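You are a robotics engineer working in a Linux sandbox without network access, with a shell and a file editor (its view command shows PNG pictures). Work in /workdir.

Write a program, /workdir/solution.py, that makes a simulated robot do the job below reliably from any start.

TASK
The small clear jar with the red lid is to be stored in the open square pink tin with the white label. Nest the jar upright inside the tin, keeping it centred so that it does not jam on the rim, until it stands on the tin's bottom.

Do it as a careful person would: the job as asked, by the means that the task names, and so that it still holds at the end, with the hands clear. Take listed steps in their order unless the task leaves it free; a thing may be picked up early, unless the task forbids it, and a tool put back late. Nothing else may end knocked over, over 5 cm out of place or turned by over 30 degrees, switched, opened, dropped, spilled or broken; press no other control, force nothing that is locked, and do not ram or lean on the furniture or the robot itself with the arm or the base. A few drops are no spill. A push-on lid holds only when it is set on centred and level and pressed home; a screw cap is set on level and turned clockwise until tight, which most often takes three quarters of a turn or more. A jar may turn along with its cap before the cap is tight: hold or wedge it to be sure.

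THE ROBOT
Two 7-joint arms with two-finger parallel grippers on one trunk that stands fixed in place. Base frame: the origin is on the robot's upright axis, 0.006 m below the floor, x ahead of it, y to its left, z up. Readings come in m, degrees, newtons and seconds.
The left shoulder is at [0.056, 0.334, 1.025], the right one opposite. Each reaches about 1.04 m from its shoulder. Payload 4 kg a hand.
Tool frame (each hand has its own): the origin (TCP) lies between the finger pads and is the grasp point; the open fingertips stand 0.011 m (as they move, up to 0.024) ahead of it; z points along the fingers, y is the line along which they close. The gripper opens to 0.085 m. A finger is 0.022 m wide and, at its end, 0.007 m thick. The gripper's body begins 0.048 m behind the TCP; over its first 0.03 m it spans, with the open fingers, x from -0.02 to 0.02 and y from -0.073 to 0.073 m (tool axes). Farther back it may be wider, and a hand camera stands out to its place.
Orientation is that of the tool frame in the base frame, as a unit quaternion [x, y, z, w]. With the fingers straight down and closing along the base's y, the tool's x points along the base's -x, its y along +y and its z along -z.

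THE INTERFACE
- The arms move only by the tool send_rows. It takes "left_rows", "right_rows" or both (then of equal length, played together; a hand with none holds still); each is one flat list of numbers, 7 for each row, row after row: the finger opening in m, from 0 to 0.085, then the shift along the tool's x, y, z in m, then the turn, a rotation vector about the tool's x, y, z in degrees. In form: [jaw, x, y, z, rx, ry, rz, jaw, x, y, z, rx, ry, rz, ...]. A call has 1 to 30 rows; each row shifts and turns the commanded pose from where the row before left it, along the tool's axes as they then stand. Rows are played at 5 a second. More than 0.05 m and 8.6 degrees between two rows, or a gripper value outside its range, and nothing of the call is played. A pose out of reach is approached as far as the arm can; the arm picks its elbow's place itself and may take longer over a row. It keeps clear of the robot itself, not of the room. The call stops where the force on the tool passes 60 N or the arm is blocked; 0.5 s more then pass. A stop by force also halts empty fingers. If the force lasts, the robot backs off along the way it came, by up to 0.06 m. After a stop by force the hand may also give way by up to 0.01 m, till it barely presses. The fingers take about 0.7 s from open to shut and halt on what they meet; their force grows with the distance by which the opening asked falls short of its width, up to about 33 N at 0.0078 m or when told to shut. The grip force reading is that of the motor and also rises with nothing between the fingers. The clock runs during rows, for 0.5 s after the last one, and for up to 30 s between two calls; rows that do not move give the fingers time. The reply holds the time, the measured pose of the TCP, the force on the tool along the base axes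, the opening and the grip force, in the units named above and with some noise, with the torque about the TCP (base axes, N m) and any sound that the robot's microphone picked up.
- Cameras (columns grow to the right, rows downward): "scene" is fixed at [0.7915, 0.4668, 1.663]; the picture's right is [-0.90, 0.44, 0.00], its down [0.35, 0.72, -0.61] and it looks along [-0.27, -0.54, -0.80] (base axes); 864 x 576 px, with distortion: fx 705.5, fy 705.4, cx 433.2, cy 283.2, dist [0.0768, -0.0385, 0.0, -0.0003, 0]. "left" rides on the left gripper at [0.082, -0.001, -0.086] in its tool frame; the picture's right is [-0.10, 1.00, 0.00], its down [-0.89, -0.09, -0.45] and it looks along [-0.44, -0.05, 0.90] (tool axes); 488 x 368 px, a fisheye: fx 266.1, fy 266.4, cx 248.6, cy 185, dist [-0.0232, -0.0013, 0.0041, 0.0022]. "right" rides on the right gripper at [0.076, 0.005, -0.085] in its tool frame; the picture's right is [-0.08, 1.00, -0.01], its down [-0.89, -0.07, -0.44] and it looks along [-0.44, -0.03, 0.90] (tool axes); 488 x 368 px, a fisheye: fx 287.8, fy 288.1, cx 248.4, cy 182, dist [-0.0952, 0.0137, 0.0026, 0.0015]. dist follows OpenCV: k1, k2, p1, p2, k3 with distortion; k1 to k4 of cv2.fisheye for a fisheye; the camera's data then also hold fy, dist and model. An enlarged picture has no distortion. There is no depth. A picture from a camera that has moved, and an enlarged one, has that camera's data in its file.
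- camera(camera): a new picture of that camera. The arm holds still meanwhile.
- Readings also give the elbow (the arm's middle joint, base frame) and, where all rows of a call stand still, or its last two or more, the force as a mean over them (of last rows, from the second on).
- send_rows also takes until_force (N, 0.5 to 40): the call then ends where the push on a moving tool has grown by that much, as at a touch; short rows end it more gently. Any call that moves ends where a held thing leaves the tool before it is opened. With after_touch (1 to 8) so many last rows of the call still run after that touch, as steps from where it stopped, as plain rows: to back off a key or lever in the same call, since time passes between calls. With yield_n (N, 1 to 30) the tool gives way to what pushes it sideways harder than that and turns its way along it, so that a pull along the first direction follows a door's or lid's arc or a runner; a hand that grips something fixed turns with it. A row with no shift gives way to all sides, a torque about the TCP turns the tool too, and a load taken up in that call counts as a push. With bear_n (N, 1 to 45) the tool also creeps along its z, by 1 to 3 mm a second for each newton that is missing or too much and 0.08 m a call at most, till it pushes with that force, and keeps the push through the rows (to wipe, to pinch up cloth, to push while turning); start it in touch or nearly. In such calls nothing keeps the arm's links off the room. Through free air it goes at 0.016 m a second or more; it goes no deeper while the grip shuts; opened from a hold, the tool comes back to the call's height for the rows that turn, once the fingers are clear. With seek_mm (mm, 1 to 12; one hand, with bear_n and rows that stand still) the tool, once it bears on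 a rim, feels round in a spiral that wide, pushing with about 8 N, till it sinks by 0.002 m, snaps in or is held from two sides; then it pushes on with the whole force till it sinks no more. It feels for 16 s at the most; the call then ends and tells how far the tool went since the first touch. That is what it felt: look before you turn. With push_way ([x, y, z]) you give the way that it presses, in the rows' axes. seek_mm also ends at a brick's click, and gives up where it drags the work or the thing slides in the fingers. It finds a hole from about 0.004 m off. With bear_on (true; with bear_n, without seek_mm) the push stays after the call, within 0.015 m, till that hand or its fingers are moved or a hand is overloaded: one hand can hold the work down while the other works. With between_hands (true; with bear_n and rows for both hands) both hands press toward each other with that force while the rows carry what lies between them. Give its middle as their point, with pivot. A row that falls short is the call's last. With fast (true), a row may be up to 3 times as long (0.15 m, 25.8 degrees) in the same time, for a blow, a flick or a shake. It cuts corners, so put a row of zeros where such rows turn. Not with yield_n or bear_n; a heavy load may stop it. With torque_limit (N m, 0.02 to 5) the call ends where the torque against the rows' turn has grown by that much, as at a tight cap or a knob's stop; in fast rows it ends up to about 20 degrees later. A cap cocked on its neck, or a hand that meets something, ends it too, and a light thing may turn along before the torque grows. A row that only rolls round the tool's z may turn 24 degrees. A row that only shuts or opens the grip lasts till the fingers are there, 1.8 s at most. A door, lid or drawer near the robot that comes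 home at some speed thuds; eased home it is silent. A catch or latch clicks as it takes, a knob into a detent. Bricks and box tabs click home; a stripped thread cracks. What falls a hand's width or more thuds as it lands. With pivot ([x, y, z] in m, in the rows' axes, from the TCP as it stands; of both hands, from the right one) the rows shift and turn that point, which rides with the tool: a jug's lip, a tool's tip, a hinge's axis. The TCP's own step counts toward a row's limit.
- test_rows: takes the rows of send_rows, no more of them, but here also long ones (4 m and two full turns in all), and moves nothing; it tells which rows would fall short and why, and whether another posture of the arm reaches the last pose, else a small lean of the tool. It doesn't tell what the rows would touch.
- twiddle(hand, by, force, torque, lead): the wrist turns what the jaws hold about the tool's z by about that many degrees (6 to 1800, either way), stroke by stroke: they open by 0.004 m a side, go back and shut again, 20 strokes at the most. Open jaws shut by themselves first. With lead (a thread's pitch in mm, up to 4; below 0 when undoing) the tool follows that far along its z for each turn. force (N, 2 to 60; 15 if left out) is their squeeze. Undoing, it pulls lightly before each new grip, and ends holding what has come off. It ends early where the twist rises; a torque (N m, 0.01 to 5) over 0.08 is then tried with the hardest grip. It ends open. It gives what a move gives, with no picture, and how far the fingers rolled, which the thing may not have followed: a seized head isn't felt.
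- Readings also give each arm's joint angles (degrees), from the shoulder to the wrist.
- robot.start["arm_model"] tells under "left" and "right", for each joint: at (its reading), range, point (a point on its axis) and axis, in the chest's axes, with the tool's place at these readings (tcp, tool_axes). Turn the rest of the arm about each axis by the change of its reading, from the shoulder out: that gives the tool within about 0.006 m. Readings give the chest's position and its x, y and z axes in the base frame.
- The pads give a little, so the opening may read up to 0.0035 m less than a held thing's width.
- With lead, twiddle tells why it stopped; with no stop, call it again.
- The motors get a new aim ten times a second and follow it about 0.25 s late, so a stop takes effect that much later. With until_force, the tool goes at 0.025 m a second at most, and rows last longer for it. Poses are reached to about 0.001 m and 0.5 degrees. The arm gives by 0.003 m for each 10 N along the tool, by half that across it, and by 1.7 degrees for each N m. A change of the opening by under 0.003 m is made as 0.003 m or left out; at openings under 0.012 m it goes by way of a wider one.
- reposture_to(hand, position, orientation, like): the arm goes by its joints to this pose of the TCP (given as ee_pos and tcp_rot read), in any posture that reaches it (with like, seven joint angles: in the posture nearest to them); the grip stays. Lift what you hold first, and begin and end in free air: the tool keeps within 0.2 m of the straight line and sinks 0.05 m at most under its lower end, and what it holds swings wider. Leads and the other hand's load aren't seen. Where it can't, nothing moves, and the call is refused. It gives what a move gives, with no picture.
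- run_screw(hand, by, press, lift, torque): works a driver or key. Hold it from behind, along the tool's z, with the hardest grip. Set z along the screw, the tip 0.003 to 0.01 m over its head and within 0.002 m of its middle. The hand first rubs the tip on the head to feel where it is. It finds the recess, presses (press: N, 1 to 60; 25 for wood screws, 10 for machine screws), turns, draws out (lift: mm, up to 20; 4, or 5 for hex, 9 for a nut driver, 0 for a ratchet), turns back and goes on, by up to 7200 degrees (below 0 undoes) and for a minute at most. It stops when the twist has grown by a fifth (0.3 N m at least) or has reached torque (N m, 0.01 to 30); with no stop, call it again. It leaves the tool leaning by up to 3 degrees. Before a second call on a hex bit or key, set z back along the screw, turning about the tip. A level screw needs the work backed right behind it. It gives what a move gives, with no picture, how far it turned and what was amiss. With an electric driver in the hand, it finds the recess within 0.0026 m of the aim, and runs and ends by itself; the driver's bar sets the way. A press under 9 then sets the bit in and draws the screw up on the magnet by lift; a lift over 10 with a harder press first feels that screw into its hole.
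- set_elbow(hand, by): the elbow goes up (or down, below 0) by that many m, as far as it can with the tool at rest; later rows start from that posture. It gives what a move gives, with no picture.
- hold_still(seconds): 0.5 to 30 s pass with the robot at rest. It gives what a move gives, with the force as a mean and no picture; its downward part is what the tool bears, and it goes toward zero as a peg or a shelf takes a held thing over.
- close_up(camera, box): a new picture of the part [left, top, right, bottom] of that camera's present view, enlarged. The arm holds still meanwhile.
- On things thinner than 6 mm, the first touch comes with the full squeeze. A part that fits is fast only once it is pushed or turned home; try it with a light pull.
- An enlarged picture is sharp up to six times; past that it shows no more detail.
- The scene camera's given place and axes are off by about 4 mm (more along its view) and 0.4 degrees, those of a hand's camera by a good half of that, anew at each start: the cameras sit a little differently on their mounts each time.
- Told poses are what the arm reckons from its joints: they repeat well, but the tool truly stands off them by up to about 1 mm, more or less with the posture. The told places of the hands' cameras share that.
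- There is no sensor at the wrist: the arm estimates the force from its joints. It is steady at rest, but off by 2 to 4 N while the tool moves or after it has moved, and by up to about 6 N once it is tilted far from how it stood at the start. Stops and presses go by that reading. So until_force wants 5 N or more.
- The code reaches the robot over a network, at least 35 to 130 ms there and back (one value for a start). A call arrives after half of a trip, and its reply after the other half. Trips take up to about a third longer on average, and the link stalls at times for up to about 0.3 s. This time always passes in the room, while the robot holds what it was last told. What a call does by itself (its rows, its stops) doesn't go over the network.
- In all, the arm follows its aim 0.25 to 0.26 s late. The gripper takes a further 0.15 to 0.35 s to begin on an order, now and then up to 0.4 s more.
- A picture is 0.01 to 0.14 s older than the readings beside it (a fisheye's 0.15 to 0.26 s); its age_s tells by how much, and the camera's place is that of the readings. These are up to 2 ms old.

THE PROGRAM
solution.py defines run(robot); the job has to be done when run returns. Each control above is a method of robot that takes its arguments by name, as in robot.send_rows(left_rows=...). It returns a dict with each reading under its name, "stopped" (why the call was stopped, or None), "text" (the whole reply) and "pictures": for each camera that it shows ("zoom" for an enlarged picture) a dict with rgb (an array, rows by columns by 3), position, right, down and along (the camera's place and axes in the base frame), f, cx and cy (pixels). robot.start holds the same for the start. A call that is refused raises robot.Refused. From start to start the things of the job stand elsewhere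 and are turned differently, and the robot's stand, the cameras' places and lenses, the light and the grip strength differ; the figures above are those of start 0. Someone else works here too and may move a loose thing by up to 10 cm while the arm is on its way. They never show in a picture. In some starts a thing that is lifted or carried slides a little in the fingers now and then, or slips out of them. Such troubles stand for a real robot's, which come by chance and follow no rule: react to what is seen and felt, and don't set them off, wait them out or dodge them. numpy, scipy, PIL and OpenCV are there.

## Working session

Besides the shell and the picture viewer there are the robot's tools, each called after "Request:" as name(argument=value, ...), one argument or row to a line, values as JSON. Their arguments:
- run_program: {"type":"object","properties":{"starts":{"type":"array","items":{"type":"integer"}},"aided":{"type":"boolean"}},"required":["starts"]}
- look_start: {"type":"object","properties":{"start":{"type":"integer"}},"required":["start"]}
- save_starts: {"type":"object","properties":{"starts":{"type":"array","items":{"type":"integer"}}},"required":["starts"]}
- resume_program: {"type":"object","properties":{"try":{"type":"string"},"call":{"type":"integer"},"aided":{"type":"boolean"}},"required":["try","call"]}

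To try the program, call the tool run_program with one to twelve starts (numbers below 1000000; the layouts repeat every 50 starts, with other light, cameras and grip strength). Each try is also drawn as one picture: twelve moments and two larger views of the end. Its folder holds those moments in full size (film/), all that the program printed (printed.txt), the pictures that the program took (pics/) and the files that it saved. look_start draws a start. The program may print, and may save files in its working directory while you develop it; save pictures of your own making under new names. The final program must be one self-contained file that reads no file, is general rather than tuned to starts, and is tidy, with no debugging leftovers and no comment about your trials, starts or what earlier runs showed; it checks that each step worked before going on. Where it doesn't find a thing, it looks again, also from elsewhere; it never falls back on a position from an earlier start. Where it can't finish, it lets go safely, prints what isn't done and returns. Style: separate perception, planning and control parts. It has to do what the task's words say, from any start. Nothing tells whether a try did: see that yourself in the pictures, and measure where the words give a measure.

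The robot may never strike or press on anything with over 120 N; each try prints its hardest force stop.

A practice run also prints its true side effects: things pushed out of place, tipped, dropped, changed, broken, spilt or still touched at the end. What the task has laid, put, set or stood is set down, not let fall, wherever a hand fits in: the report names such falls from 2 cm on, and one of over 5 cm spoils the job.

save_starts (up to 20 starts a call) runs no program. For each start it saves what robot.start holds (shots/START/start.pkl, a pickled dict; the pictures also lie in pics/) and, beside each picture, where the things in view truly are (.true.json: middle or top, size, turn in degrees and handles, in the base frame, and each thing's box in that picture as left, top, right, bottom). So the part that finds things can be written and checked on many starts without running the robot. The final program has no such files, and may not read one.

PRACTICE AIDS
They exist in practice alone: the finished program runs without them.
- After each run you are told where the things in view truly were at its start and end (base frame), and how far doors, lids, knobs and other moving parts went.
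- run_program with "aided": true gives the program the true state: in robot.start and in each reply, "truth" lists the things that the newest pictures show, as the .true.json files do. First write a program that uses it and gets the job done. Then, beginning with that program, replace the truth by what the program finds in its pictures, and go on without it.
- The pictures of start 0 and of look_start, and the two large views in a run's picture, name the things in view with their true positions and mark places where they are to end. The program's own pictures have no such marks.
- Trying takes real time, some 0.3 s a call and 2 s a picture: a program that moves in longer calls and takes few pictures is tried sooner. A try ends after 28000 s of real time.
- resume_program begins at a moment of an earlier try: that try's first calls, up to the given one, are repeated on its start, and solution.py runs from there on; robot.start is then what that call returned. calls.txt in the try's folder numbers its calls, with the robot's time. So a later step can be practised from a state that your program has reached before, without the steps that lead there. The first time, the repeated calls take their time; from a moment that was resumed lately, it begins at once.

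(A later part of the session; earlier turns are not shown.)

```bash
cd /workdir && grep -v "fit tin\|untwist\|survey\|measure tin\|choose_arm" runs/028_start262/trace.txt | cut -c1-200 | sed -n 1,75p
```

```text
      re-aim, tracking error [ 0.3  0.5 -0.8] q=[ 20.2  -2.1   8.5  81.4   0.3 100.8  -0.5]
t=34.2 fit jar err [ 1.7 -0.   0.9] s=1.0000 tilt 0
t=37.6 fit jar err [ 0.6 -0.2  1.4] s=1.0000 tilt 0
t=37.6 measure jar err [ 0.7 -0.1  2.3] s=0.9949 tilt 0 cam 0.81 [ 0.  -0.3 -1.4]
t=37.6 locate lying=False yaw 0 centre err [ 0.7 -0.1  2.8] q=[ 8.2 31.7  0.2 98.6  0.7  7.5 -1. ]
lay 16 [ 0. -0. -0.] 307.41009982812943
   ** t=44.8 trim jar moved [ 68. -75.   0.] since t=43.1
t=66.0 fit jar err [1.2 0.7 2.8] s=0.9949 tilt 0
t=70.0 fit jar err [0.8 0.9 2.3] s=0.9949 tilt 0
t=70.0 measure jar err [1.  0.8 2.2] s=0.9962 tilt 0 cam 0.81 [ 0.  -0.3 -1.4]
t=70.0 locate lying=False yaw 0 centre err [1.  0.8 2.7] q=[14.3 40.2  2.3 81.3 -3.6 16.4  2.5]
t=74.0 fit jar err [0.8 0.8 1.8] s=0.9962 tilt 0
t=77.2 fit jar err [0.7 0.9 1.6] s=0.9962 tilt 0
t=79.8 take_hold o=0.0568 pose [-12.7  42.    0. ] q=[13.6 45.2  1.3 84.7 -3.7  7.9  2.8]
t=79.8 grasp 
t=91.4 fit jar err [1.2 0.1 1.4] s=0.9962 tilt 0
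Setback: the lid is not where it belongs at the fingers.
      before release tilt 0 z 47 pose [-14.6  42.    0. ] q=[ 53.8  50.7  29.3  67.6  -9.5  26.7 -20.5]
t=98.7 release 
t=114.2 fit jar err [ 1.6 -0.1  2. ] s=0.9962 tilt 0
t=117.6 fit jar err [ 1.  -0.2  1.9] s=0.9962 tilt 0
t=117.6 measure jar err [ 1.1 -0.1  2.1] s=0.9955 tilt 0 cam 0.81 [ 0.  -0.3 -1.4]
t=117.6 locate lying=False yaw 0 centre err [ 1.1 -0.1  2.6] q=[ 35.5  46.    5.7  70.  -14.3  22.3  13.1]
t=121.4 fit jar err [ 0.9 -0.   2. ] s=0.9955 tilt 0
t=124.6 fit jar err [ 0.7 -0.   1.8] s=0.9955 tilt 0
t=127.3 take_hold o=0.0568 pose [-35.4  42.    0. ] q=[ 34.4  50.3   3.2  73.5 -14.5  14.3  14.4]
t=127.3 grasp 
   t=135.2 F=[0.8, 2.0, 0.5] o=0.0465 stopped in row 11 (left hand): the held thing left the tool
Setback: the jar is not in the fingers.
      before release tilt 0 z 47 pose [-32.9  42.1  -0.1] q=[ 37.6  47.8   8.9  69.4 -16.1  21.5  11.6]
t=141.8 release 
t=158.3 fit jar err [1.2 0.6 2.5] s=0.9955 tilt 0
t=162.5 fit jar err [0.6 0.5 2.2] s=0.9955 tilt 0
t=162.5 measure jar err [0.8 0.5 2.2] s=0.9959 tilt 0 cam 0.81 [ 0.  -0.3 -1.4]
t=162.5 locate lying=False yaw 0 centre err [0.8 0.5 2.7] q=[ 36.1  46.2   7.   69.4 -15.   23.1  13. ]
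t=166.4 fit jar err [0.7 0.7 1.9] s=0.9959 tilt 0
t=169.6 fit jar err [0.6 0.4 1.7] s=0.9959 tilt 0
t=172.4 take_hold o=0.0568 pose [-34.2  42.    0. ] q=[ 35.   50.3   4.4  73.1 -15.4  15.   14.3]
t=172.4 grasp 
   t=177.1 F=[2.4, 0.9, -1.7] o=0.0387 stopped in row 4 (left hand): the held thing left the tool
Setback: the jar is not in the fingers.
      before release tilt 0 z 47 pose [-34.5  42.2   0.1] q=[ 35.9  47.    6.2  70.9 -14.7  20.6  12.9]
t=183.5 release 
t=199.9 fit jar err [1.6 0.3 2.3] s=0.9959 tilt 0
t=203.9 fit jar err [0.6 0.3 2. ] s=0.9959 tilt 0
t=203.9 measure jar err [0.8 0.4 2.3] s=0.9950 tilt 0 cam 0.81 [ 0.  -0.3 -1.4]
t=203.9 locate lying=False yaw 0 centre err [0.8 0.4 2.8] q=[ 35.3  46.3   5.5  69.1 -13.3  23.3  12.3]
t=207.8 fit jar err [0.6 0.3 2.1] s=0.9950 tilt 0
t=211.0 fit jar err [0.3 0.4 1.9] s=0.9950 tilt 0
t=213.7 take_hold o=0.0568 pose [-35.2  42.    0. ] q=[ 34.2  50.5   3.2  72.6 -13.5  15.4  13.7]
t=213.7 grasp 
   t=218.3 F=[2.0, 0.5, -1.0] o=0.0432 stopped in row 4 (left hand): the held thing left the tool
Setback: the jar is not in the fingers.
      before release tilt 0 z 47 pose [-35.   42.    0.2] q=[ 35.   47.1   4.8  70.5 -13.   20.8  12.3]
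t=224.9 release 
t=241.3 fit jar err [ 2.  -0.3  2.4] s=0.9950 tilt 0
t=245.4 fit jar err [1.3 0.1 2.1] s=0.9950 tilt 0
t=245.4 measure jar err [1.5 0.  2.3] s=0.9941 tilt 0 cam 0.81 [ 0.  -0.3 -1.4]
t=245.4 locate lying=False yaw 0 centre err [1.5 0.  2.8] q=[ 28.9  47.5  -3.   67.  -13.2  24.7  21.5]
t=249.3 fit jar err [1.2 0.1 2.1] s=0.9941 tilt 0
t=252.4 fit jar err [1.2 0.2 1.8] s=0.9941 tilt 0
t=255.1 take_hold o=0.0573 pose [-41.3  42.    0. ] q=[ 27.6  51.7  -5.4  70.6 -13.3  17.   23.5]
t=255.1 grasp 
Setback: the jar is not in the fingers.
      before release tilt 0 z 47 pose [-41.3  42.    0. ] q=[ 28.7  48.2  -3.5  68.5 -12.8  22.3  21.2]
t=267.4 release 
      re-aim, tracking error [-1.8 -0.9 -0.5] q=[-16.5  -2.6   2.1  81.8   0.  100.6   1.2]
t=296.6 fit jar err [-0.5  0.5  2.1] s=0.9941 tilt 0
t=300.0 fit jar err [-0.2  0.9  1.8] s=0.9941 tilt 0
t=300.0 measure jar err [-0.4  0.8  1.2] s=0.9977 tilt 0 cam 0.85 [-2.5  2.  -1. ]
t=300.0 locate lying=False yaw 0 centre err [-0.4  0.8  1.7] q=[  0.2  55.  -35.5  47.8  18.8  65.2  28. ]
t=303.8 fit jar err [-0.3  0.9  1.3] s=0.9977 tilt 0
t=307.0 fit jar err [-0.2  1.   0.9] s=0.9977 tilt 0
t=310.2 take_hold o=0.0568 pose [51.4 21.   0. ] q=[ -0.4  57.5 -34.3  54.   19.5  56.8  27.6]
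t=310.2 grasp 
```

```bash
cd /workdir && ls . dev src && wc -l src/* && cat src/a_head.py src/b_perception.py
```

```text
.:
dev
pics
runs
shots
solution.py
src
start0

dev:
base.py
base2.py
build.sh
carries.pkl
carryset.py
e1.py
e2.py
e3.py
e4.py
e5.py
e6.py
e7.py
e8.py
e9.py
ed.py
felt.sh
lay.py
lib.py
looks.py
lying.pkl
lyingset.py
meas.py
meas2.py
mont.py
nested.pkl
perch.py
reach.py
rimset.py
show.py
spy.py
src_026
src_027
src_before_rim
t_carry.py
t_coarse.py
t_find.py
t_fine.py
t_free.py
t_joints.py
t_land.py
t_land2.py
t_lying.py
t_map.py
t_nest.py
t_padmodel.py
t_pads.py
t_pads2.py
t_plan.py
t_right.py
t_rim.py
t_rim2.py
t_tri.py
tilt.py
zooms.pkl

src:
a_head.py
b_perception.py
c_planning.py
d_control.py
e_job.py
  101 src/a_head.py
  465 src/b_perception.py
  238 src/c_planning.py
  122 src/d_control.py
  383 src/e_job.py
 1309 total
"""Nest the red-lidded jar upright in the open pink tin.

One hand measures the tin and the jar with its camera, pinches the jar by the
lid and lowers it into the tin with the fingers over two opposite corners. The
hand leans as far as its reach demands while the jar stays upright.

Parts: perception, planning, control, and the job that ties them together.
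Lengths are in metres and angles in radians, in the base frame unless noted.
"""
from contextlib import suppress
from dataclasses import dataclass, replace
from functools import partial

import cv2
import numpy as np
from scipy.ndimage import binary_opening, distance_transform_edt
from scipy.optimize import least_squares
from scipy.spatial.transform import Rotation

DEG = np.pi / 180
UP = np.array([0.0, 0.0, 1.0])

# Nominal sizes. They seed the search; heights and scales are then measured.
COUNTER_HEIGHT = 0.80
WORK_CENTRE, WORK_SPAN = (0.65, 0.0), 0.52
JAR_HEIGHT, JAR_RADIUS = 0.095, 0.034
LID_RADIUS, LID_DEPTH = 0.0288, 0.019
TIN_HEIGHT, TIN_HALF_WIDTH, TIN_FLOOR = 0.113, 0.0358, 0.004
TIN_RADIUS, NECK_START, NECK_END = 0.047, 0.0095, 0.028
BEAD_DEPTH, BEAD_WIDTH = 0.0168, 0.0018
FLASK_HEIGHT, FLASK_RADIUS = 0.26, 0.039

# The gripper, in tool axes.
JAW_OPEN = 0.085
FINGER_HALF_WIDTH = 0.011
TIP_ON_LID, TIP_WHEN_SHUT = 0.0195, 0.024
PAD_EDGES = 0.001 * np.array([  # the edges of one open pad that its hand's camera sees
    (-9.7, 42.5, -25.9), (-9.7, 42.5, 9.8), (9.7, 42.5, 9.8), (9.7, 50.4, 9.8),
    (9.7, 50.4, -25.9), (9.7, 45.2, -25.9), (9.7, 45.2, 9.8)])
HAND_BALLS = 0.001 * np.array([  # x, y, z and radius of balls that fill out the open hand
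    (0, 48, 0, 14), (0, -48, 0, 14), (0, 52, -30, 20), (0, -52, -30, 20), (0, 50, -65, 26), (0, -50, -65, 26),
    (0, 0, -90, 40), (-38, 0, -105, 26), (80, 0, -103, 32), (60, 25, -155, 30), (60, -25, -155, 30),
    (0, 0, -135, 45), (0, 0, -190, 50), (0, 0, -250, 55), (0, 0, -310, 60)])
HAND_CAMERA, HAND_SIGHT = np.array([0.08, 0.0, -0.085]), np.array([-0.35, 0.0, 0.94])

# Moves.
ROW_TIME, ROW_TURN, ROWS_PER_CALL = 0.2, 7 * DEG, 30
TRAVEL_SPEED, CARRY_SPEED, LIFT_SPEED, FEEL_SPEED, CREEP_SPEED = 0.18, 0.07, 0.06, 0.02, 0.01
TOUCH_FORCE, PUSH_FORCE = 8, 18

# Choices.
LEANS, EASY_LEAN = np.arange(15, 61, 3) * DEG, 24 * DEG
PINCH_DEPTH = 0.02      # the pads take the lid's whole height, so a small slide does not lose it
BODY_GRIP = 0.042       # below the lid's top, where a lying jar is taken
RELEASE_GAP = 0.0065
CARRY_HEIGHT = 0.045    # of the jar's base: clear of flat things, low enough to land upright
RIM_GAP = 0.018         # between the raised jar and the tin's rim
FAR, NEAR = 0.32, 0.19  # from the hand's camera to what it measures
TWISTS = np.array([0, 3.6, -3.6, -7.2, 7.2, 9, 5.4, 1.8, -1.8, -5.4]) * DEG
ROCK, ROCKS = -2.5 * DEG, 6
LOOKOUTS = [(0.55, 0.2), (0.8, 0.2), (0.75, -0.15), (0.55, -0.15)]
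IMPOSSIBLE = 100        # the cost of a pose that is out of reach or hits something
LEAST_SCORE = {"jar": 0.72, "tin": 0.55}
PATIENCE = 20           # a setback with the jar in hand uses up 1 of this, any other 3


def level(angle):
    """Level unit vector(s) at this angle from the base's x."""
    return np.stack([np.cos(angle), np.sin(angle), np.zeros_like(angle)], axis=-1)


def unit(vectors):
    return vectors / np.linalg.norm(vectors, axis=-1, keepdims=True)


def bearing(vector):
    return np.arctan2(vector[1], vector[0])


def level_distance(a, b):
    return float(np.hypot(a[0] - b[0], a[1] - b[1]))


def wrap(angle, period):
    return (angle + period / 2) % period - period / 2


@dataclass
class Thing:
    """The jar or the tin: middle of its top, its turn, its size against the nominal one."""
    top: np.ndarray
    yaw: float = 0.0
    scale: float = 1.0
    lying: bool = False

    @property
    def axis(self):
        """From its base toward its top."""
        return level(self.yaw) if self.lying else UP


# ---------------------------------------------------------------------------
# Perception
# ---------------------------------------------------------------------------

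class View:
    """A picture with its camera model."""

    def __init__(self, picture, shift=0.0):
        self.position = np.asarray(picture["position"], float) + shift
        self.axes = np.array([picture["right"], picture["down"], picture["along"]], float)
        self.focal = np.array([picture["f"], picture.get("fy", picture["f"])], float)
        self.centre = np.array([picture["cx"], picture["cy"]], float)
        self.fisheye = picture.get("model") == "fisheye"
        self.dist = np.asarray(picture.get("dist", np.zeros(5)), float)
        self.rgb = self._balanced(np.asarray(picture["rgb"], np.float32))
        self.grey = self.rgb.mean(axis=2)
        self.size = np.array(self.grey.shape[::-1])

    @staticmethod
    def _balanced(rgb):
        """Takes the colour cast out, judged by the brighter pixels with little colour."""
        pixels = rgb[::4, ::4].reshape(-1, 3) + 1.0
        pale = pixels[pixels.min(axis=1) > 0.6 * pixels.max(axis=1)]
        if len(pale) < 50:
            return rgb
        light = pale.mean(axis=1, keepdims=True)
        cast = np.median((pale / light)[light[:, 0] >= np.median(light)], axis=0)
        return rgb / cast.astype(np.float32)

    def project(self, points):
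        x, y, z = np.moveaxis((points - self.position) @ self.axes.T, -1, 0)
        k = self.dist
        if self.fisheye:
            r = np.maximum(np.hypot(x, y), 1e-9)
            angle = np.arctan2(r, z)
            a2 = np.minimum(angle, 1.3) ** 2
            gain = angle * (1 + a2 * (k[0] + a2 * (k[1] + a2 * (k[2] + a2 * k[3])))) / r
            u, v = x * gain, y * gain
        else:
            x, y = x / np.maximum(z, 1e-3), y / np.maximum(z, 1e-3)
            r2 = np.minimum(x * x + y * y, 1.2)
            gain = 1 + r2 * (k[0] + r2 * (k[1] + r2 * k[4]))
            u = x * gain + 2 * k[2] * x * y + k[3] * (r2 + 2 * x * x)
            v = y * gain + 2 * k[3] * x * y + k[2] * (r2 + 2 * y * y)
        return np.stack([u, v], axis=-1) * self.focal + self.centre

    def ray(self, pixel):
        bent = ((np.asarray(pixel, float) - self.centre) / self.focal).reshape(1, 1, 2)
        undistort = cv2.fisheye.undistortPoints if self.fisheye else cv2.undistortPoints
        x, y = undistort(bent, np.eye(3), self.dist).ravel()
        return unit(np.array([x, y, 1.0]) @ self.axes)

    def at_height(self, direction, height):
        """Where the line of sight in this direction is at that height."""
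        return self.position + direction * (height - self.position[2]) / direction[2]

    def sample(self, image, points):
        """The image's values at a 2-d array of points in space; zero outside the picture."""
        pixels = np.clip(self.project(points), -10, self.size + 10).astype(np.float32)
        return cv2.remap(np.asarray(image, np.float32), pixels, None, cv2.INTER_LINEAR)

    def box_around(self, point, radius):
        """The part of the picture that holds a ball, or None if its middle is out of view."""
        middle = self.project(point)
        if np.any(middle < 8) or np.any(middle > self.size - 8):
            return None
        along = unit(point - self.position)
        across = unit(np.cross(along, self.axes[:2]))
        pixels = self.project(point + radius * np.vstack([across, -across]))
        low, high = np.maximum(pixels.min(axis=0), 0), np.minimum(pixels.max(axis=0), self.size)
        return [int(value) for value in (*low, *high)]

    def colour_mask(self, hue, spread, saturation):
        """Pixels within spread degrees of a hue, and at least this saturated."""
        h, s, v = cv2.split(cv2.cvtColor(cv2.GaussianBlur(self.rgb, (0, 0), 0.8), cv2.COLOR_RGB2HSV))
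        return ((np.abs(wrap(h - hue, 360)) < spread) & (s > saturation) & (s * v > 14)).astype(np.uint8)

    def red(self):
        return self.colour_mask(6, 18, 0.3)

    def pink(self):
        return self.colour_mask(342, 28, 0.17)

    def blue(self):
        return self.colour_mask(220, 25, 0.5)


def in_work_area(point):
    return np.abs(point[:2] - WORK_CENTRE).max() < WORK_SPAN


def level_grid(middle, span, cell):
    """Points of a level square, with x along the columns and y along the rows."""
    steps = np.arange(-span, span, cell)
    return middle + np.stack(np.broadcast_arrays(steps, steps[:, None], 0.0), axis=-1)


def lid_outline(top, camera, scale=1.0, side=LID_DEPTH):
    """The upright lid's silhouette as offsets from its top, and their outward directions."""
    outward = level(np.linspace(0, 2 * np.pi, 120, endpoint=False))
    side_shows = outward @ (camera - top) > scale * LID_RADIUS
    depth = np.where(side_shows, side, 0.001)
    return scale * (LID_RADIUS * outward - depth[:, None] * UP), outward


def rim_outline(yaw, scale=1.0):
    """The tin's rounded square mouth as offsets from its middle, and their outward directions."""
    spokes = level(np.linspace(0, 2 * np.pi, 120, endpoint=False))
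    points = spokes / (spokes ** 6).sum(axis=1, keepdims=True) ** (1 / 6)
    turn = Rotation.from_rotvec(yaw * UP)
    return turn.apply(scale * TIN_HALF_WIDTH * points), turn.apply(unit(points ** 5))


def edge_field(image):
    """Each pixel's edge as a vector at twice its angle, so that either side may be the lighter."""
    gy, gx = np.gradient(cv2.GaussianBlur(image, (0, 0), 0.7))
    power = gx * gx + gy * gy + 0.04 ** 2
    return cv2.GaussianBlur(np.dstack([gx * gx - gy * gy, 2 * gx * gy]) / power[..., None], (0, 0), 0.8)


def lid_silhouette(axis, sight):
    """The outline of the lid's red outside, seen along this line, as offsets from its middle."""
    across = unit(np.cross(axis, sight) + 1e-9)
    near = np.cross(axis, across)
    arc = LID_RADIUS * level(np.linspace(0, np.pi, 24)) + LID_DEPTH / 2 * UP
    return np.vstack([arc @ [across, near, -axis], arc @ [-across, np.copysign(1, axis @ sight) * near, axis]])


def match_lid(view, patch, guess):
    """How well a patch (columns, rows) matches a lid with the guess's height and axis: (score, Thing)."""
    height, centre = (guess.top - LID_DEPTH / 2 * guess.axis)[2], patch.mean(axis=0)
    sight = view.ray(centre)
    middle = view.at_height(sight, height)
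    if sight[2] > -0.2 or height > view.position[2] - 0.06 or not in_work_area(middle):
        return 0.0, guess
    outline = view.project(middle + lid_silhouette(guess.axis, sight))
    moments = cv2.moments(outline.astype(np.float32))
    shift = centre - np.array([moments["m10"], moments["m01"]]) / max(moments["m00"], 1e-6)
    shape = cv2.fillPoly(np.zeros(view.grey.shape, np.uint8), [np.round(outline + shift).astype(np.int32)], 1)
    shared = np.count_nonzero(shape[patch[:, 1], patch[:, 0]])
    top = view.at_height(view.ray(centre + shift), height) + LID_DEPTH / 2 * guess.axis
    return shared / (cv2.countNonZero(shape) + len(patch) - shared), replace(guess, top=top)


def speckle(view, jar):
    """How strongly the picture varies where the jar's contents should show."""
    light = np.log(view.sample(view.grey, level_grid(jar.top - 0.75 * JAR_HEIGHT * jar.axis, 0.018, 0.004)) + 20)
    return np.median(np.hypot(*np.gradient(light)))


def find_lids(view, guesses):
    """Red patches shaped like the lid, at the height and with the axis of a guess: (score, Thing), best first."""
    mask = cv2.morphologyEx(view.red(), cv2.MORPH_OPEN, np.ones((3, 3), np.uint8))
    _, labels, stats, _ = cv2.connectedComponentsWithStats(mask)
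    found = []
    for label in 1 + np.flatnonzero(stats[1:, cv2.CC_STAT_AREA] >= 80):
        patch = np.argwhere(labels.T == label)
        fits = [match_lid(view, patch, guess) for guess in guesses]
        found += best_first([(score - (np.interp(speckle(view, lid), (0.02, 0.06), (0.3, 0.05)) if lid.lying else 0), lid)
                             for score, lid in fits if score > 0.55])[:1]
    return best_first(found)


def find_tins(view, around, span):
    """Bare metal, rounded square mouths over a pink body: (score, Thing), best first."""
    cell, half = 0.0015, 36
    plane = level_grid(around, span, cell)
    edges = cv2.split(edge_field(view.sample(np.log(view.grey + 20), plane)))
    yaws = np.arange(0, 90, 6) * DEG
    scores = []
    for yaw in yaws:
        points, outward = rim_outline(yaw)
        columns, rows = np.round(points[:, :2] / cell + half).astype(int).T
        doubled = 2 * bearing(outward.T)
        score = 0
        for edge, weights in zip(edges, (np.cos(doubled), np.sin(doubled))):
            kernel = np.zeros((2 * half + 1, 2 * half + 1), np.float32)
            np.add.at(kernel, (rows, columns), weights / len(weights))
            score = score + cv2.filter2D(edge, -1, kernel, borderType=cv2.BORDER_CONSTANT)
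        scores.append(score)
    best, turn = np.max(scores, axis=0), np.argmax(scores, axis=0)
    peaks = (best == cv2.dilate(best, np.ones((25, 25), np.uint8))) & (best > 0.3)
    masks = view.pink(), view.colour_mask(0, 181, 0.35), view.colour_mask(0, 181, 0.55)
    found = []
    for row, column in zip(*np.nonzero(peaks)):
        tin = Thing(plane[row, column], yaws[turn[row, column]])
        found.append((float(best[row, column]) - colour_doubt(view, tin, *masks), tin))
    return best_first(found)


def colour_doubt(view, tin, pink, coloured, vivid):
    """A coloured mouth rules a tin out. Walls that are not pale pink count against it, though it may be the label."""
    points, outward = rim_outline(tin.yaw)
    mouth = tin.top + np.linspace(0.2, 0.85, 6)[:, None, None] * points
    if view.sample(coloured | pink, mouth).mean() > 0.6:
        return 1.0
    facing = outward @ unit(view.position - tin.top) > 0.4
    if facing.sum() < 20:
        return 0.0
    walls = tin.top + points[facing] - np.linspace(0.022, 0.105, 16)[:, None, None] * UP
    return 0.15 * (view.sample(pink, walls).mean() < 0.04 or view.sample(vivid, walls).mean() > 0.3)


def find_flask(views, counter):
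    """Foot of the tall blue flask, voted for by all the views; None if there is none."""
    feet = level_grid((*WORK_CENTRE, counter), WORK_SPAN, 0.008)
    heights = np.linspace(0.03, 0.17, 6)
    votes = 0
    for view in views:
        blue = view.blue()
        away = unit((feet - view.position) * [1, 1, 0] + 1e-9)
        side = np.cross(away, UP)
        inside = [feet + h * UP + s * FLASK_RADIUS * side for h in heights for s in (-0.7, 0, 0.7)]
        beside = [feet + h * UP + s * FLASK_RADIUS * side for h in heights for s in (-1.4, 1.4)]
        beyond = [feet - 1.3 * FLASK_RADIUS * away, feet + FLASK_HEIGHT * UP]
        shares = [np.mean([view.sample(blue, p) for p in group], axis=0) for group in (inside, beside, beyond)]
        votes = votes + np.maximum(shares[0] - shares[1] - shares[2], 0)
    best = np.unravel_index(cv2.GaussianBlur(votes, (0, 0), 1.2).argmax(), votes.shape)
    return feet[best] if votes[best] > 0.6 else None


def map_hazards(views, jar, tin):
    """A function of points: 0 where a jar would land on bare counter, 1 or more on a thing or near an edge."""
    cell = 0.005
    middle = (jar.top + tin.top) / 2
    middle[2] = tin.top[2] - TIN_HEIGHT + 0.012
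    plane = level_grid(middle, 0.45, cell)
    central = np.linalg.norm(plane - middle, axis=-1) < 0.2
    rgb = np.array([view.sample(view.rgb, plane) for view in views])
    light = np.ma.masked_less(rgb.mean(axis=3), 1)
    usual = np.array([np.percentile([1, *values[central].compressed()], 70) for values in light])
    dark = np.ma.median(light / usual[:, None, None], axis=0).filled(0) < 0.55
    coloured = np.ma.median(np.ptp(rgb, axis=3) / (light + 15), axis=0).filled(0) > 0.22
    for thing in (jar, tin):
        coloured &= np.linalg.norm((plane - thing.top)[..., :2], axis=-1) > 0.05

    def distance_to(mask, least_width):
        disc = cv2.getStructuringElement(cv2.MORPH_ELLIPSE, (round(least_width / cell),) * 2)
        return cell * distance_transform_edt(~binary_opening(mask, disc))

    hazard = (np.interp(distance_to(coloured, 0.025), (0.025, 0.04, 0.07), (1, 0.2, 0))
              + np.interp(distance_to(dark, 0.135), (0.01, 0.05, 0.11), (3, 0.2, 0)))

    def hazard_at(points):
        cells = np.clip(np.round((points - plane[0, 0]) / cell).astype(int), 0, len(plane) - 1)
        return hazard[cells[..., 1], cells[..., 0]]

    return hazard_at


def best_first(scored):
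    return sorted(scored, key=lambda entry: -entry[0])


def fit_outline(view, signal, outline, guess, reach, pattern=((0.0, 1.0),)):
    """Moves a model outline onto the edges where the signal falls going outward.

    outline(parameters) gives points in space and their outward directions. The pattern
    lists all the edges that run along the outline, as (distance outward, weight).
    Returns the parameters and, for each point, the strength of the edge that it lies on, or zero.
    """
    points, outward = outline(guess)
    signal = cv2.GaussianBlur(signal, (0, 0), 1.0)
    steps = np.arange(-reach, reach, 0.0001)
    match = 0
    for offset, weight in pattern:
        profiles = view.sample(signal, points[:, None] + (steps + offset)[..., None] * outward[:, None])
        fall = cv2.blur(profiles[:, :-8] - profiles[:, 8:], (1, 3))
        match = match + np.sqrt(np.maximum(weight * fall, 0))
    strength = match.max(axis=1)
    clear = strength > max(2.0, 0.45 * np.median(strength))
    if clear.mean() < 0.25:
        return guess, 0 * strength
    edges = view.project(points + steps[match.argmax(axis=1) + 4, None] * outward)
    per_mm = view.project(points + 0.001 * outward) - view.project(points)
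    gauge = per_mm / (per_mm ** 2).sum(axis=1, keepdims=True)

    def misfit_mm(trial):
        return clear * ((view.project(outline(trial)[0]) - edges) * gauge).sum(axis=1)

    fit = least_squares(misfit_mm, guess, loss="cauchy", f_scale=150 * reach, x_scale="jac")
    return fit.x, strength * clear * (np.abs(fit.fun) < 0.6)


def fit_lid(view, lid):
    """The lid placed exactly in a close view, its distance judged by its size; or None.

    Down in the tin its side may be hidden, and then its top alone has to do.
    """
    redness = view.rgb[..., 0] - view.rgb[..., 1]
    fits = []
    for side in (LID_DEPTH, 0.001):
        top = lid.top
        for reach in (0.008, 0.004, 0.002, 0.0015):
            points, outward = lid_outline(top, view.position, lid.scale, side)
            top, support = fit_outline(view, redness, lambda p: (p + points, outward), top, reach)
        fits.append((np.mean(support > 0), replace(lid, top=top)))
    share, lid = best_first(fits)[0]
    return lid if share > 0.6 else None


def rim_pattern(camera, points, outward):
    """The mouth is darker than its rim, and a dark bead shows below the rim on the walls that face the camera."""
    sight = camera - points
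    facing = (sight * outward).sum(axis=1, keepdims=True) / sight[:, 2:]
    bead = BEAD_DEPTH * facing
    return [(0.0, 1.0), (bead, -0.5 * (facing > 0.05)), (bead + BEAD_WIDTH, 0.7 * (facing > -0.02))]


def fit_rim(view, tin):
    """The tin's mouth placed exactly in a close view, its distance judged by its size; or None."""
    def outline(parameters):
        points, outward = rim_outline(parameters[3], tin.scale)
        return parameters[:3] + points, outward

    darkness = -60 * np.log(view.grey + 20)
    fits = []
    for further in (0.0, -0.012, 0.012):
        fit = np.array([*tin.top + further * unit(tin.top - view.position), tin.yaw])
        for reach in (0.005, 0.003, 0.002, 0.0015):
            fit, support = fit_outline(view, darkness, outline, fit, reach, rim_pattern(view.position, *outline(fit)))
        if np.mean(support > 0) > 0.6:
            fits.append((support.mean(), replace(tin, top=fit[:3], yaw=fit[3])))
    return best_first(fits)[0][1] if fits else None


def fit_camera_shift(view, tcp, rotation):
    """How far the hand's camera sits from its told place (tool axes), judged by the open pads."""
    corners = tcp + np.stack([PAD_EDGES, PAD_EDGES * (1, -1, 1)]) @ rotation.T
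    lines = np.diff(corners, axis=1)
    shares = np.linspace(0.15, 0.85, 8)[:, None, None, None]
    points, further = ((corners[:, :-1] + (shares + more) * lines).reshape(-1, 3) for more in (0, 0.01))
    doubled = 2 * bearing((view.project(further) - view.project(points)).T) + np.pi
    edges = edge_field(np.log(view.grey + 20))
    grid = np.stack(np.meshgrid(*[np.linspace(-1, 1, 25)] * 3), axis=-1).reshape(-1, 3)
    shift, score = np.zeros(3), 0.0
    for reach in (0.012, 0.0015):
        shifts = shift + reach * grid
        seen_at = points - (shifts @ rotation.T)[:, None]
        scores = (view.sample(edges, seen_at) * level(doubled)[:, :2]).sum(axis=2).mean(axis=1)
        shift, score = shifts[scores.argmax()], scores.max()
    return score, shift


def triangulate(sightings):
    """Joins (camera place, Thing) sightings into one Thing of true size; None if they disagree."""
    def misfit(parameters):
        top, scale = parameters[:3], parameters[3]
        terms = [[(scale - 1) / 0.025]]
        for camera, thing in sightings:
            sight = (thing.top - camera) * scale / thing.scale
            error = (0.02 if thing.lying else 0.005) * np.linalg.norm(sight)
            terms += [(camera + sight - top) / error, (thing.axis - last.axis) / 0.1]
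        return np.concatenate(terms)

    last = sightings[-1][1]
    fit = least_squares(misfit, [*last.top, last.scale])
    return replace(last, top=fit.x[:3], scale=fit.x[3]) if np.abs(fit.fun).max() < 3 else None


FITS = {"jar": fit_lid, "tin": fit_rim}
HEIGHTS = {"jar": JAR_HEIGHT, "tin": TIN_HEIGHT}


class World:
    """What is known of the things on the counter."""

    def __init__(self):
        self.things = {"tin": None, "jar": None}
        self.doubted = {"tin": [], "jar": []}
        self.counter = COUNTER_HEIGHT
        self.flask = None
        self.views = []

    @property
    def jar(self):
        return self.things["jar"]

    @property
    def tin(self):
        return self.things["tin"]

    def survey(self, views):
        """Takes the things' rough places from these views, and names those still unknown."""
        self.views = []
        self.add_views(views)
        return [name for name in self.things if not (any(self.spot(name, view) for view in views) or self.things[name])]

    def add_views(self, views):
        self.views += views
        flask = find_flask(self.views, self.counter)
        if flask is not None:
            self.flask = flask

    def spot(self, name, view):
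        """Notes and returns where the view roughly shows a thing; None if it does not show it."""
        thing = self.seen(name, view)
        if thing:
            self.things[name] = thing
        return thing

    def seen(self, name, view):
        """The likeliest such thing in the view: near its last place if it has one."""
        last = self.things[name]
        ranked = []
        for score, thing in self._tins(view) if name == "tin" else self._lids(view):
            if last:
                moved = level_distance(thing.top, last.top)
                if score > LEAST_SCORE[name] and moved < (0.3 if thing.lying else 0.15):
                    ranked.append((score - moved, replace(thing, scale=last.scale)))
            else:
                score -= 0.1 * sum(level_distance(thing.top, place) < 0.04 for place in self.doubted[name])
                if score > LEAST_SCORE[name]:
                    ranked.append((score, thing))
        return best_first(ranked)[0][1] if ranked else None

    def _tins(self, view):
        if self.tin:
            return find_tins(view, self.tin.top, 0.2)
        return find_tins(view, (*WORK_CENTRE, self.counter + TIN_HEIGHT), WORK_SPAN)

    def _lids(self, view):
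        standing = [Thing((self.counter + JAR_HEIGHT + rise) * UP) for rise in np.arange(0, TIN_HEIGHT, 0.01)]
        lying = [Thing((self.counter + JAR_RADIUS) * UP, yaw, lying=True) for yaw in np.arange(0, 360, 4) * DEG]
        found = find_lids(view, standing[:4:3] + lying)
        if self.tin:
            found += [(score, lid) for score, lid in find_lids(view, standing)
                      if level_distance(lid.top, self.tin.top) < 0.03]
        return found

    def forget(self, name):
        self.doubted[name].append(self.things[name].top)
        self.things[name] = None

    def note_measured(self, name, thing):
        """A measured thing also tells the counter's height, unless it is the jar and stands on something else."""
        self.things[name] = thing
        foot = thing.top[2] - thing.scale * HEIGHTS[name]
        if name == "tin" or (abs(foot - self.counter) < 0.008 and not self.jar_is_over_tin()):
            self.counter = foot

    def jar_left_at(self, place):
        """Expects the jar to stand below the place where it leaves the hand."""
        top = np.array([*place[:2], self.counter + self.jar.scale * JAR_HEIGHT])
        self.things["jar"] = Thing(top, scale=self.jar.scale)

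    def jar_is_over_tin(self):
        return level_distance(self.jar.top, self.tin.top) < 0.03

    def jar_is_sunk(self):
        """Inside the tin, too deep to be taken by the lid."""
        return self.jar_is_over_tin() and self.jar.top[2] < self.tin.top[2] + PINCH_DEPTH + 0.02

    def nested_height(self):
        return self.counter + TIN_FLOOR + self.jar.scale * JAR_HEIGHT

    def clutter_height(self):
        """A height that only the flask rises above."""
        return max([self.counter + TIN_HEIGHT, *(thing.top[2] for thing in self.things.values() if thing)])

    def posts(self):
        return [] if self.flask is None else [Post(self.flask + FLASK_HEIGHT * UP, FLASK_RADIUS, 0.05)]

    def hazards(self):
        return map_hazards(self.views, self.jar, self.tin)
```

```bash
cd /workdir && cat src/c_planning.py
```

```text
# ---------------------------------------------------------------------------
# Planning
#
# A pose is [x, y, z, heading, lean, roll]: the TCP's place, the way that the
# fingers lean toward, how far they lean from straight down, and a sideways turn
# about the heading. Without roll they close along a level line; with a positive
# lean the camera is on their upper side. Poses may come in arrays.
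# ---------------------------------------------------------------------------

def tool_axes(poses):
    """The tool's x, y and z as columns."""
    ahead, lean, roll = level(poses[..., 3]), poses[..., 4:5], poses[..., 5:]
    up = UP * np.cos(roll) + np.cross(ahead, UP) * np.sin(roll)
    x = ahead * np.cos(lean) + up * np.sin(lean)
    z = ahead * np.sin(lean) - up * np.cos(lean)
    return np.stack([x, np.cross(z, x), z], axis=-1)


def pose_at(point, target, heading, lean, roll=0.0):
    """The pose that brings a point of the tool to the target."""
    poses = np.stack(np.broadcast_arrays(*target, heading, lean, roll), axis=-1).astype(float)
    return shifted(poses, -tool_axes(poses) @ point)


def shifted(poses, shifts):
    return poses + np.concatenate([shifts, np.zeros_like(shifts)], axis=-1)


def raised(poses, rise):
    return shifted(poses, rise * UP)


def fingertip(ahead):
    """The lowest edge of the leaning fingers, in tool axes."""
    return np.array([-FINGER_HALF_WIDTH, 0, ahead])


def pinch_point(lean):
    """Where the lid's top belongs in tool axes, so that the pads' lowest part takes its edge."""
    down = np.array([-np.sin(lean), 0, np.cos(lean)])
    inset = 0.004
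    patch = np.array([(inset - FINGER_HALF_WIDTH) * min(1, lean / (30 * DEG)), 0, TIP_ON_LID - inset])
    return patch + (inset - PINCH_DEPTH) * down


def grasp_poses(lid, heading, lean):
    """Over the lid and round the lid."""
    grasp = pose_at(pinch_point(lean), lid.top, heading, lean)
    return np.stack([raised(grasp, PINCH_DEPTH + 0.04), grasp])


def nesting_poses(lid, tin, heading, lean):
    """With the jar held: over the tin and down in it."""
    down = pose_at(pinch_point(lean), tin.top, heading, lean)
    return np.stack([raised(down, RIM_GAP + lid.scale * JAR_HEIGHT), down])


def along(ways, count=10):
    """So many poses on each leg of the way(s), and the length of the step to each."""
    poses = np.concatenate([ways[:1], *(np.linspace(a, b, count + 1)[1:] for a, b in zip(ways, ways[1:]))])
    return poses[1:], np.linalg.norm(np.diff(poses, axis=0) * np.repeat([1, 0.05], 3), axis=-1)


def improve(way, judge, freedom, count):
    """Random search, as far as each number of the way is free. judge(ways) gives their costs and worst strains."""
    scatter = np.random.default_rng(0)
    for spread in np.geomspace(0.15, 0.008, 8):
        ways = np.repeat(way[:, None], count, axis=1)
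        ways[:, 1:] += spread * scatter.normal(size=ways[:, 1:].shape) * np.array(freedom)[:, None]
        way = ways[:, judge(ways)[0].argmin()]
    return way, judge(way)[1]


def strain_of(margins):
    """Sums up margins: each costs nothing above 1, about 1 near 0, and over IMPOSSIBLE below 0."""
    margins = np.array(margins)
    return (np.maximum(1 - margins, 0) ** 2 + IMPOSSIBLE * (margins < 0)).sum(axis=0)


@dataclass
class Post:
    """An obstacle as an upright cylinder, with the room to leave round it."""
    top: np.ndarray
    radius: float
    room: float


class Planner:
    """Picks poses and ways for one arm: within its reach and clear of the obstacles."""

    def __init__(self, start, hand):
        model = start["arm_model"][hand]
        joints = np.array([*model["point"][1::2], model["tcp"]])
        self.shoulder = start["chest position"] + joints[0] @ np.array(start["chest axes"])
        self.upper_arm, self.forearm, self.hand = np.linalg.norm(np.diff(joints, axis=0), axis=1)
        self.reach = self.upper_arm + self.forearm - 0.022

    def headings(self, target):
        """Headings that keep the last joint well inside its range, and the cost of each."""
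        offsets = np.arange(-110, 111, 1.0) * DEG
        return bearing(target - self.shoulder) + offsets, 0.4 * offsets ** 2

    def strain(self, poses, posts, loaded=False):
        """0 for an easy pose, about 1 at the edge of reach or room, over IMPOSSIBLE beyond."""
        axes, tcp = tool_axes(poses), poses[..., :3]
        wrist = tcp - self.hand * axes[..., 2]
        span = np.linalg.norm(wrist - self.shoulder, axis=-1, keepdims=True)
        line = (wrist - self.shoulder) / span
        along = (span ** 2 + self.upper_arm ** 2 - self.forearm ** 2) / (2 * span)
        rise = np.sqrt(np.maximum(self.upper_arm ** 2 - along ** 2, 0))
        elbow = self.shoulder + along * line + rise * unit(UP - line * line[..., 2:])
        bend = np.arccos(np.clip((unit(wrist - elbow) * axes[..., 2]).sum(axis=-1), -1, 1))
        margins = [(self.reach - span[..., 0]) / 0.035, (span[..., 0] - 0.28) / 0.05,
                   (np.linalg.norm((wrist - self.shoulder)[..., :2], axis=-1) - 0.12) / 0.05,
                   (117 * DEG - bend) / (6 * DEG)]

        balls = [(tcp + axes @ ball[:3], ball[3]) for ball in HAND_BALLS]
        balls += [(wrist + share * (elbow - wrist), 0.055) for share in (0.25, 0.5, 0.75)]
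        if loaded:
            balls += [(tcp - depth * UP, JAR_RADIUS + 0.004) for depth in (0.025, 0.056)]
        centres = np.stack([centre for centre, _ in balls], axis=-2)
        radii = np.array([radius for _, radius in balls])
        for post in posts:
            beside = np.linalg.norm((centres - post.top)[..., :2], axis=-1) - post.radius
            above = centres[..., 2] - post.top[2]
            gaps = np.where((beside > 0) & (above > 0), np.hypot(beside, above), np.maximum(beside, above))
            margins.append((gaps - radii).min(axis=-1) / post.room)
        return strain_of(margins)

    def grasp(self, lid, tin, lean, posts):
        """Cost and poses of the best way to take the jar with this lean."""
        headings, costs = self.headings(lid.top)
        poses = grasp_poses(lid, headings, lean)
        costs = costs + self.strain(poses, [*posts, Post(tin.top, TIN_RADIUS, 0.01)]).max(axis=0)
        return costs.min(), poses[:, costs.argmin()]

    def nesting(self, lid, tin, lean, posts):
        """Cost and poses of the best way into the tin; the fingers get deepest in its corners."""
        headings, costs = self.headings(tin.top)
        poses = nesting_poses(lid, tin, headings, lean)
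        off_corners = np.abs(wrap(headings - tin.yaw - 45 * DEG, 90 * DEG))
        costs = costs + 3 * np.minimum(off_corners / (15 * DEG), 1) ** 2 + self.strain(poses, posts, True).max(axis=0)
        return costs.min(), poses[:, costs.argmin()]

    def lean(self, lid, tin, posts):
        """Cost and angle of the lean that best serves both the grasp and the nesting."""
        return min((self.grasp(lid, tin, lean, posts)[0] + self.nesting(lid, tin, lean, posts)[0]
                    + 4 * (lean - EASY_LEAN) ** 2, lean) for lean in LEANS)

    def vantage(self, target, distance, heading, lean, posts):
        """A pose, turned about like this, that has the target in view at that distance."""
        headings, costs = self.headings(target)
        poses = pose_at(HAND_CAMERA + distance * HAND_SIGHT, target, headings[::5], LEANS[:, None])
        costs = 0.1 * costs[::5] + ((poses[..., 3:5] - [heading, lean]) ** 2).sum(axis=-1) + self.strain(poses, posts)
        return poses.reshape(-1, 6)[costs.argmin()]

    def drawn_in(self, direction, heading):
        """Pose(s) near the shoulder and above all the things, with the fingers straight down."""
        return pose_at(np.zeros(3), (self.shoulder + 0.29 * level(direction) + 0.17 * UP).T, heading, 0.0)

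    def parking(self, camera, targets):
        """A pose beside the shoulder, away from the targets and from the fixed camera's view of them."""
        headings = np.sign(self.shoulder[1]) * np.arange(55, 111, 5) * DEG
        poses = self.drawn_in(headings, headings)
        hands = poses[:, None, :3] + np.linspace(0, self.hand, 4)[:, None] * UP
        sight_lines = np.linspace(camera, targets, 30).reshape(-1, 1, 1, 3)
        gaps = np.linalg.norm(hands - sight_lines, axis=-1).min(axis=(0, 2))
        return poses[np.minimum(gaps, 0.3).argmax()]

    def carry(self, start, over, tin, posts, hazard_at):
        """Poses on a level way from start to a spot beside the tin, where the jar is to be raised.

        The way keeps over bare counter where it can, so that a jar that slips lands upright.
        None if there is no clear way.
        """
        def judge(ways):
            ways = np.stack([*ways[:-1], raised(ways[-2], over[2] - start[2]), ways[-1]])
            strain = self.strain(along(ways)[0], [*posts, Post(tin.top, TIN_RADIUS, 0.016)], True).max(axis=0)
            poses, steps = along(ways, 40)
            hazards = hazard_at(poses[..., :3]) + 0.7 * (poses[..., 2] > start[2] + 0.01)
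            return (steps * (1 + 25 * hazards)).sum(axis=0) + 10 * strain ** 2, strain

        way = np.linspace(start, over, 5)
        way[:-1, 2] = start[2]
        way, strain = improve(way, judge, np.outer([0, 1, 1, 1, 0], [0.7, 0.7, 0, 3, 0, 0]), 1500)
        return way[1:-1] if strain < IMPOSSIBLE else None

    def resting(self, start, drop, tin, posts, hazard_at):
        """A pose level with start, over bare counter that lies this far under the jar."""
        ends = shifted(start, level_grid(0.0, 0.2, 0.02).reshape(-1, 3))
        poses = np.stack([*np.linspace(start, ends, 6)[1:], raised(ends, -drop)])
        strains = self.strain(poses, [*posts, Post(tin.top, TIN_RADIUS, 0.025)], True).sum(axis=0)
        return ends[np.argmin(np.linalg.norm(ends - start, axis=-1) + 3 * hazard_at(ends[:, :3]) + strains)]

    def righting(self, jar, tin, posts, hazard_at):
        """Cost and poses of a way to stand the lying jar up: round its body, lifted, turned, and down again.

        The hand pitches by about a quarter turn. Some tilt may be left, from which the jar settles by itself.
        """
        def poses_of(grips):
            x, y, z, *angles = np.moveaxis(grips, -1, 0)
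            pick, put = pose_at(np.array([0, 0, 0.009]), (x, y, z), *angles)
            return np.stack([pick, raised(pick, 0.06), raised(put, 0.04), put])

        def judge(sense, grips):
            poses, steps = along(poses_of(grips), 5)
            strains = self.strain(poses, [*posts, Post(tin.top, TIN_RADIUS, 0.03)], True)
            off_middle = np.abs(grips[..., 3:] - [outward, 22 * DEG, 0]) / ([140, 60, 22] * np.array(DEG))
            tilt = np.abs(sense * (grips[1, ..., 4] - grips[0, ..., 4]) - 90 * DEG) / (20 * DEG)
            strain = strains.max(axis=0) + strain_of(2 * (1 - np.array([*off_middle[0].T, *off_middle[1].T, tilt])))
            spot = 10 * hazard_at(grips[1, ..., :3]) + steps.sum(axis=0)
            return strain + strains.mean(axis=0) + spot + 0.1 * tilt, strain

        outward = bearing(jar.top - self.shoulder)
        lying = jar.top - BODY_GRIP * jar.axis
        standing = lying + (JAR_HEIGHT - BODY_GRIP - JAR_RADIUS) * UP
        plans = []
        for sense in (1, -1):
            heading = outward + wrap(bearing(sense * jar.axis) - outward, 2 * np.pi)
            grips = np.array([[*lying, heading, (22 - 45 * sense) * DEG, 0],
                              [*standing, heading, (22 + 45 * sense) * DEG, 0]])
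            grips, strain = improve(grips, partial(judge, sense), [[0, 0, 0, 0, 1.5, 1.5], [0.4, 0.4, 0, 6, 1.5, 0]], 1500)
            plans.append((strain, poses_of(grips)))
        return min(plans, key=lambda plan: plan[0])

    def route(self, start, goal, posts):
        """Poses on a short, clear way to the goal; None if there is no such way."""
        def judge(ways):
            poses, steps = along(ways)
            strains = self.strain(poses, posts)
            return steps.sum(axis=0) + strains.mean(axis=0) + 2 * strains.max(axis=0), strains.max(axis=0)

        way = np.linspace(start, goal, 4)
        at_ends, strain = self.strain(way[[0, -1]], posts), judge(way)[1]
        if strain > at_ends.max() + 0.01:
            way, strain = improve(way, judge, np.outer([0, 1, 1, 0], [1, 1, 1, 4, 0, 0]), 80)
        return way[1:] if strain < max(IMPOSSIBLE, at_ends[0] + 0.5) else None
```

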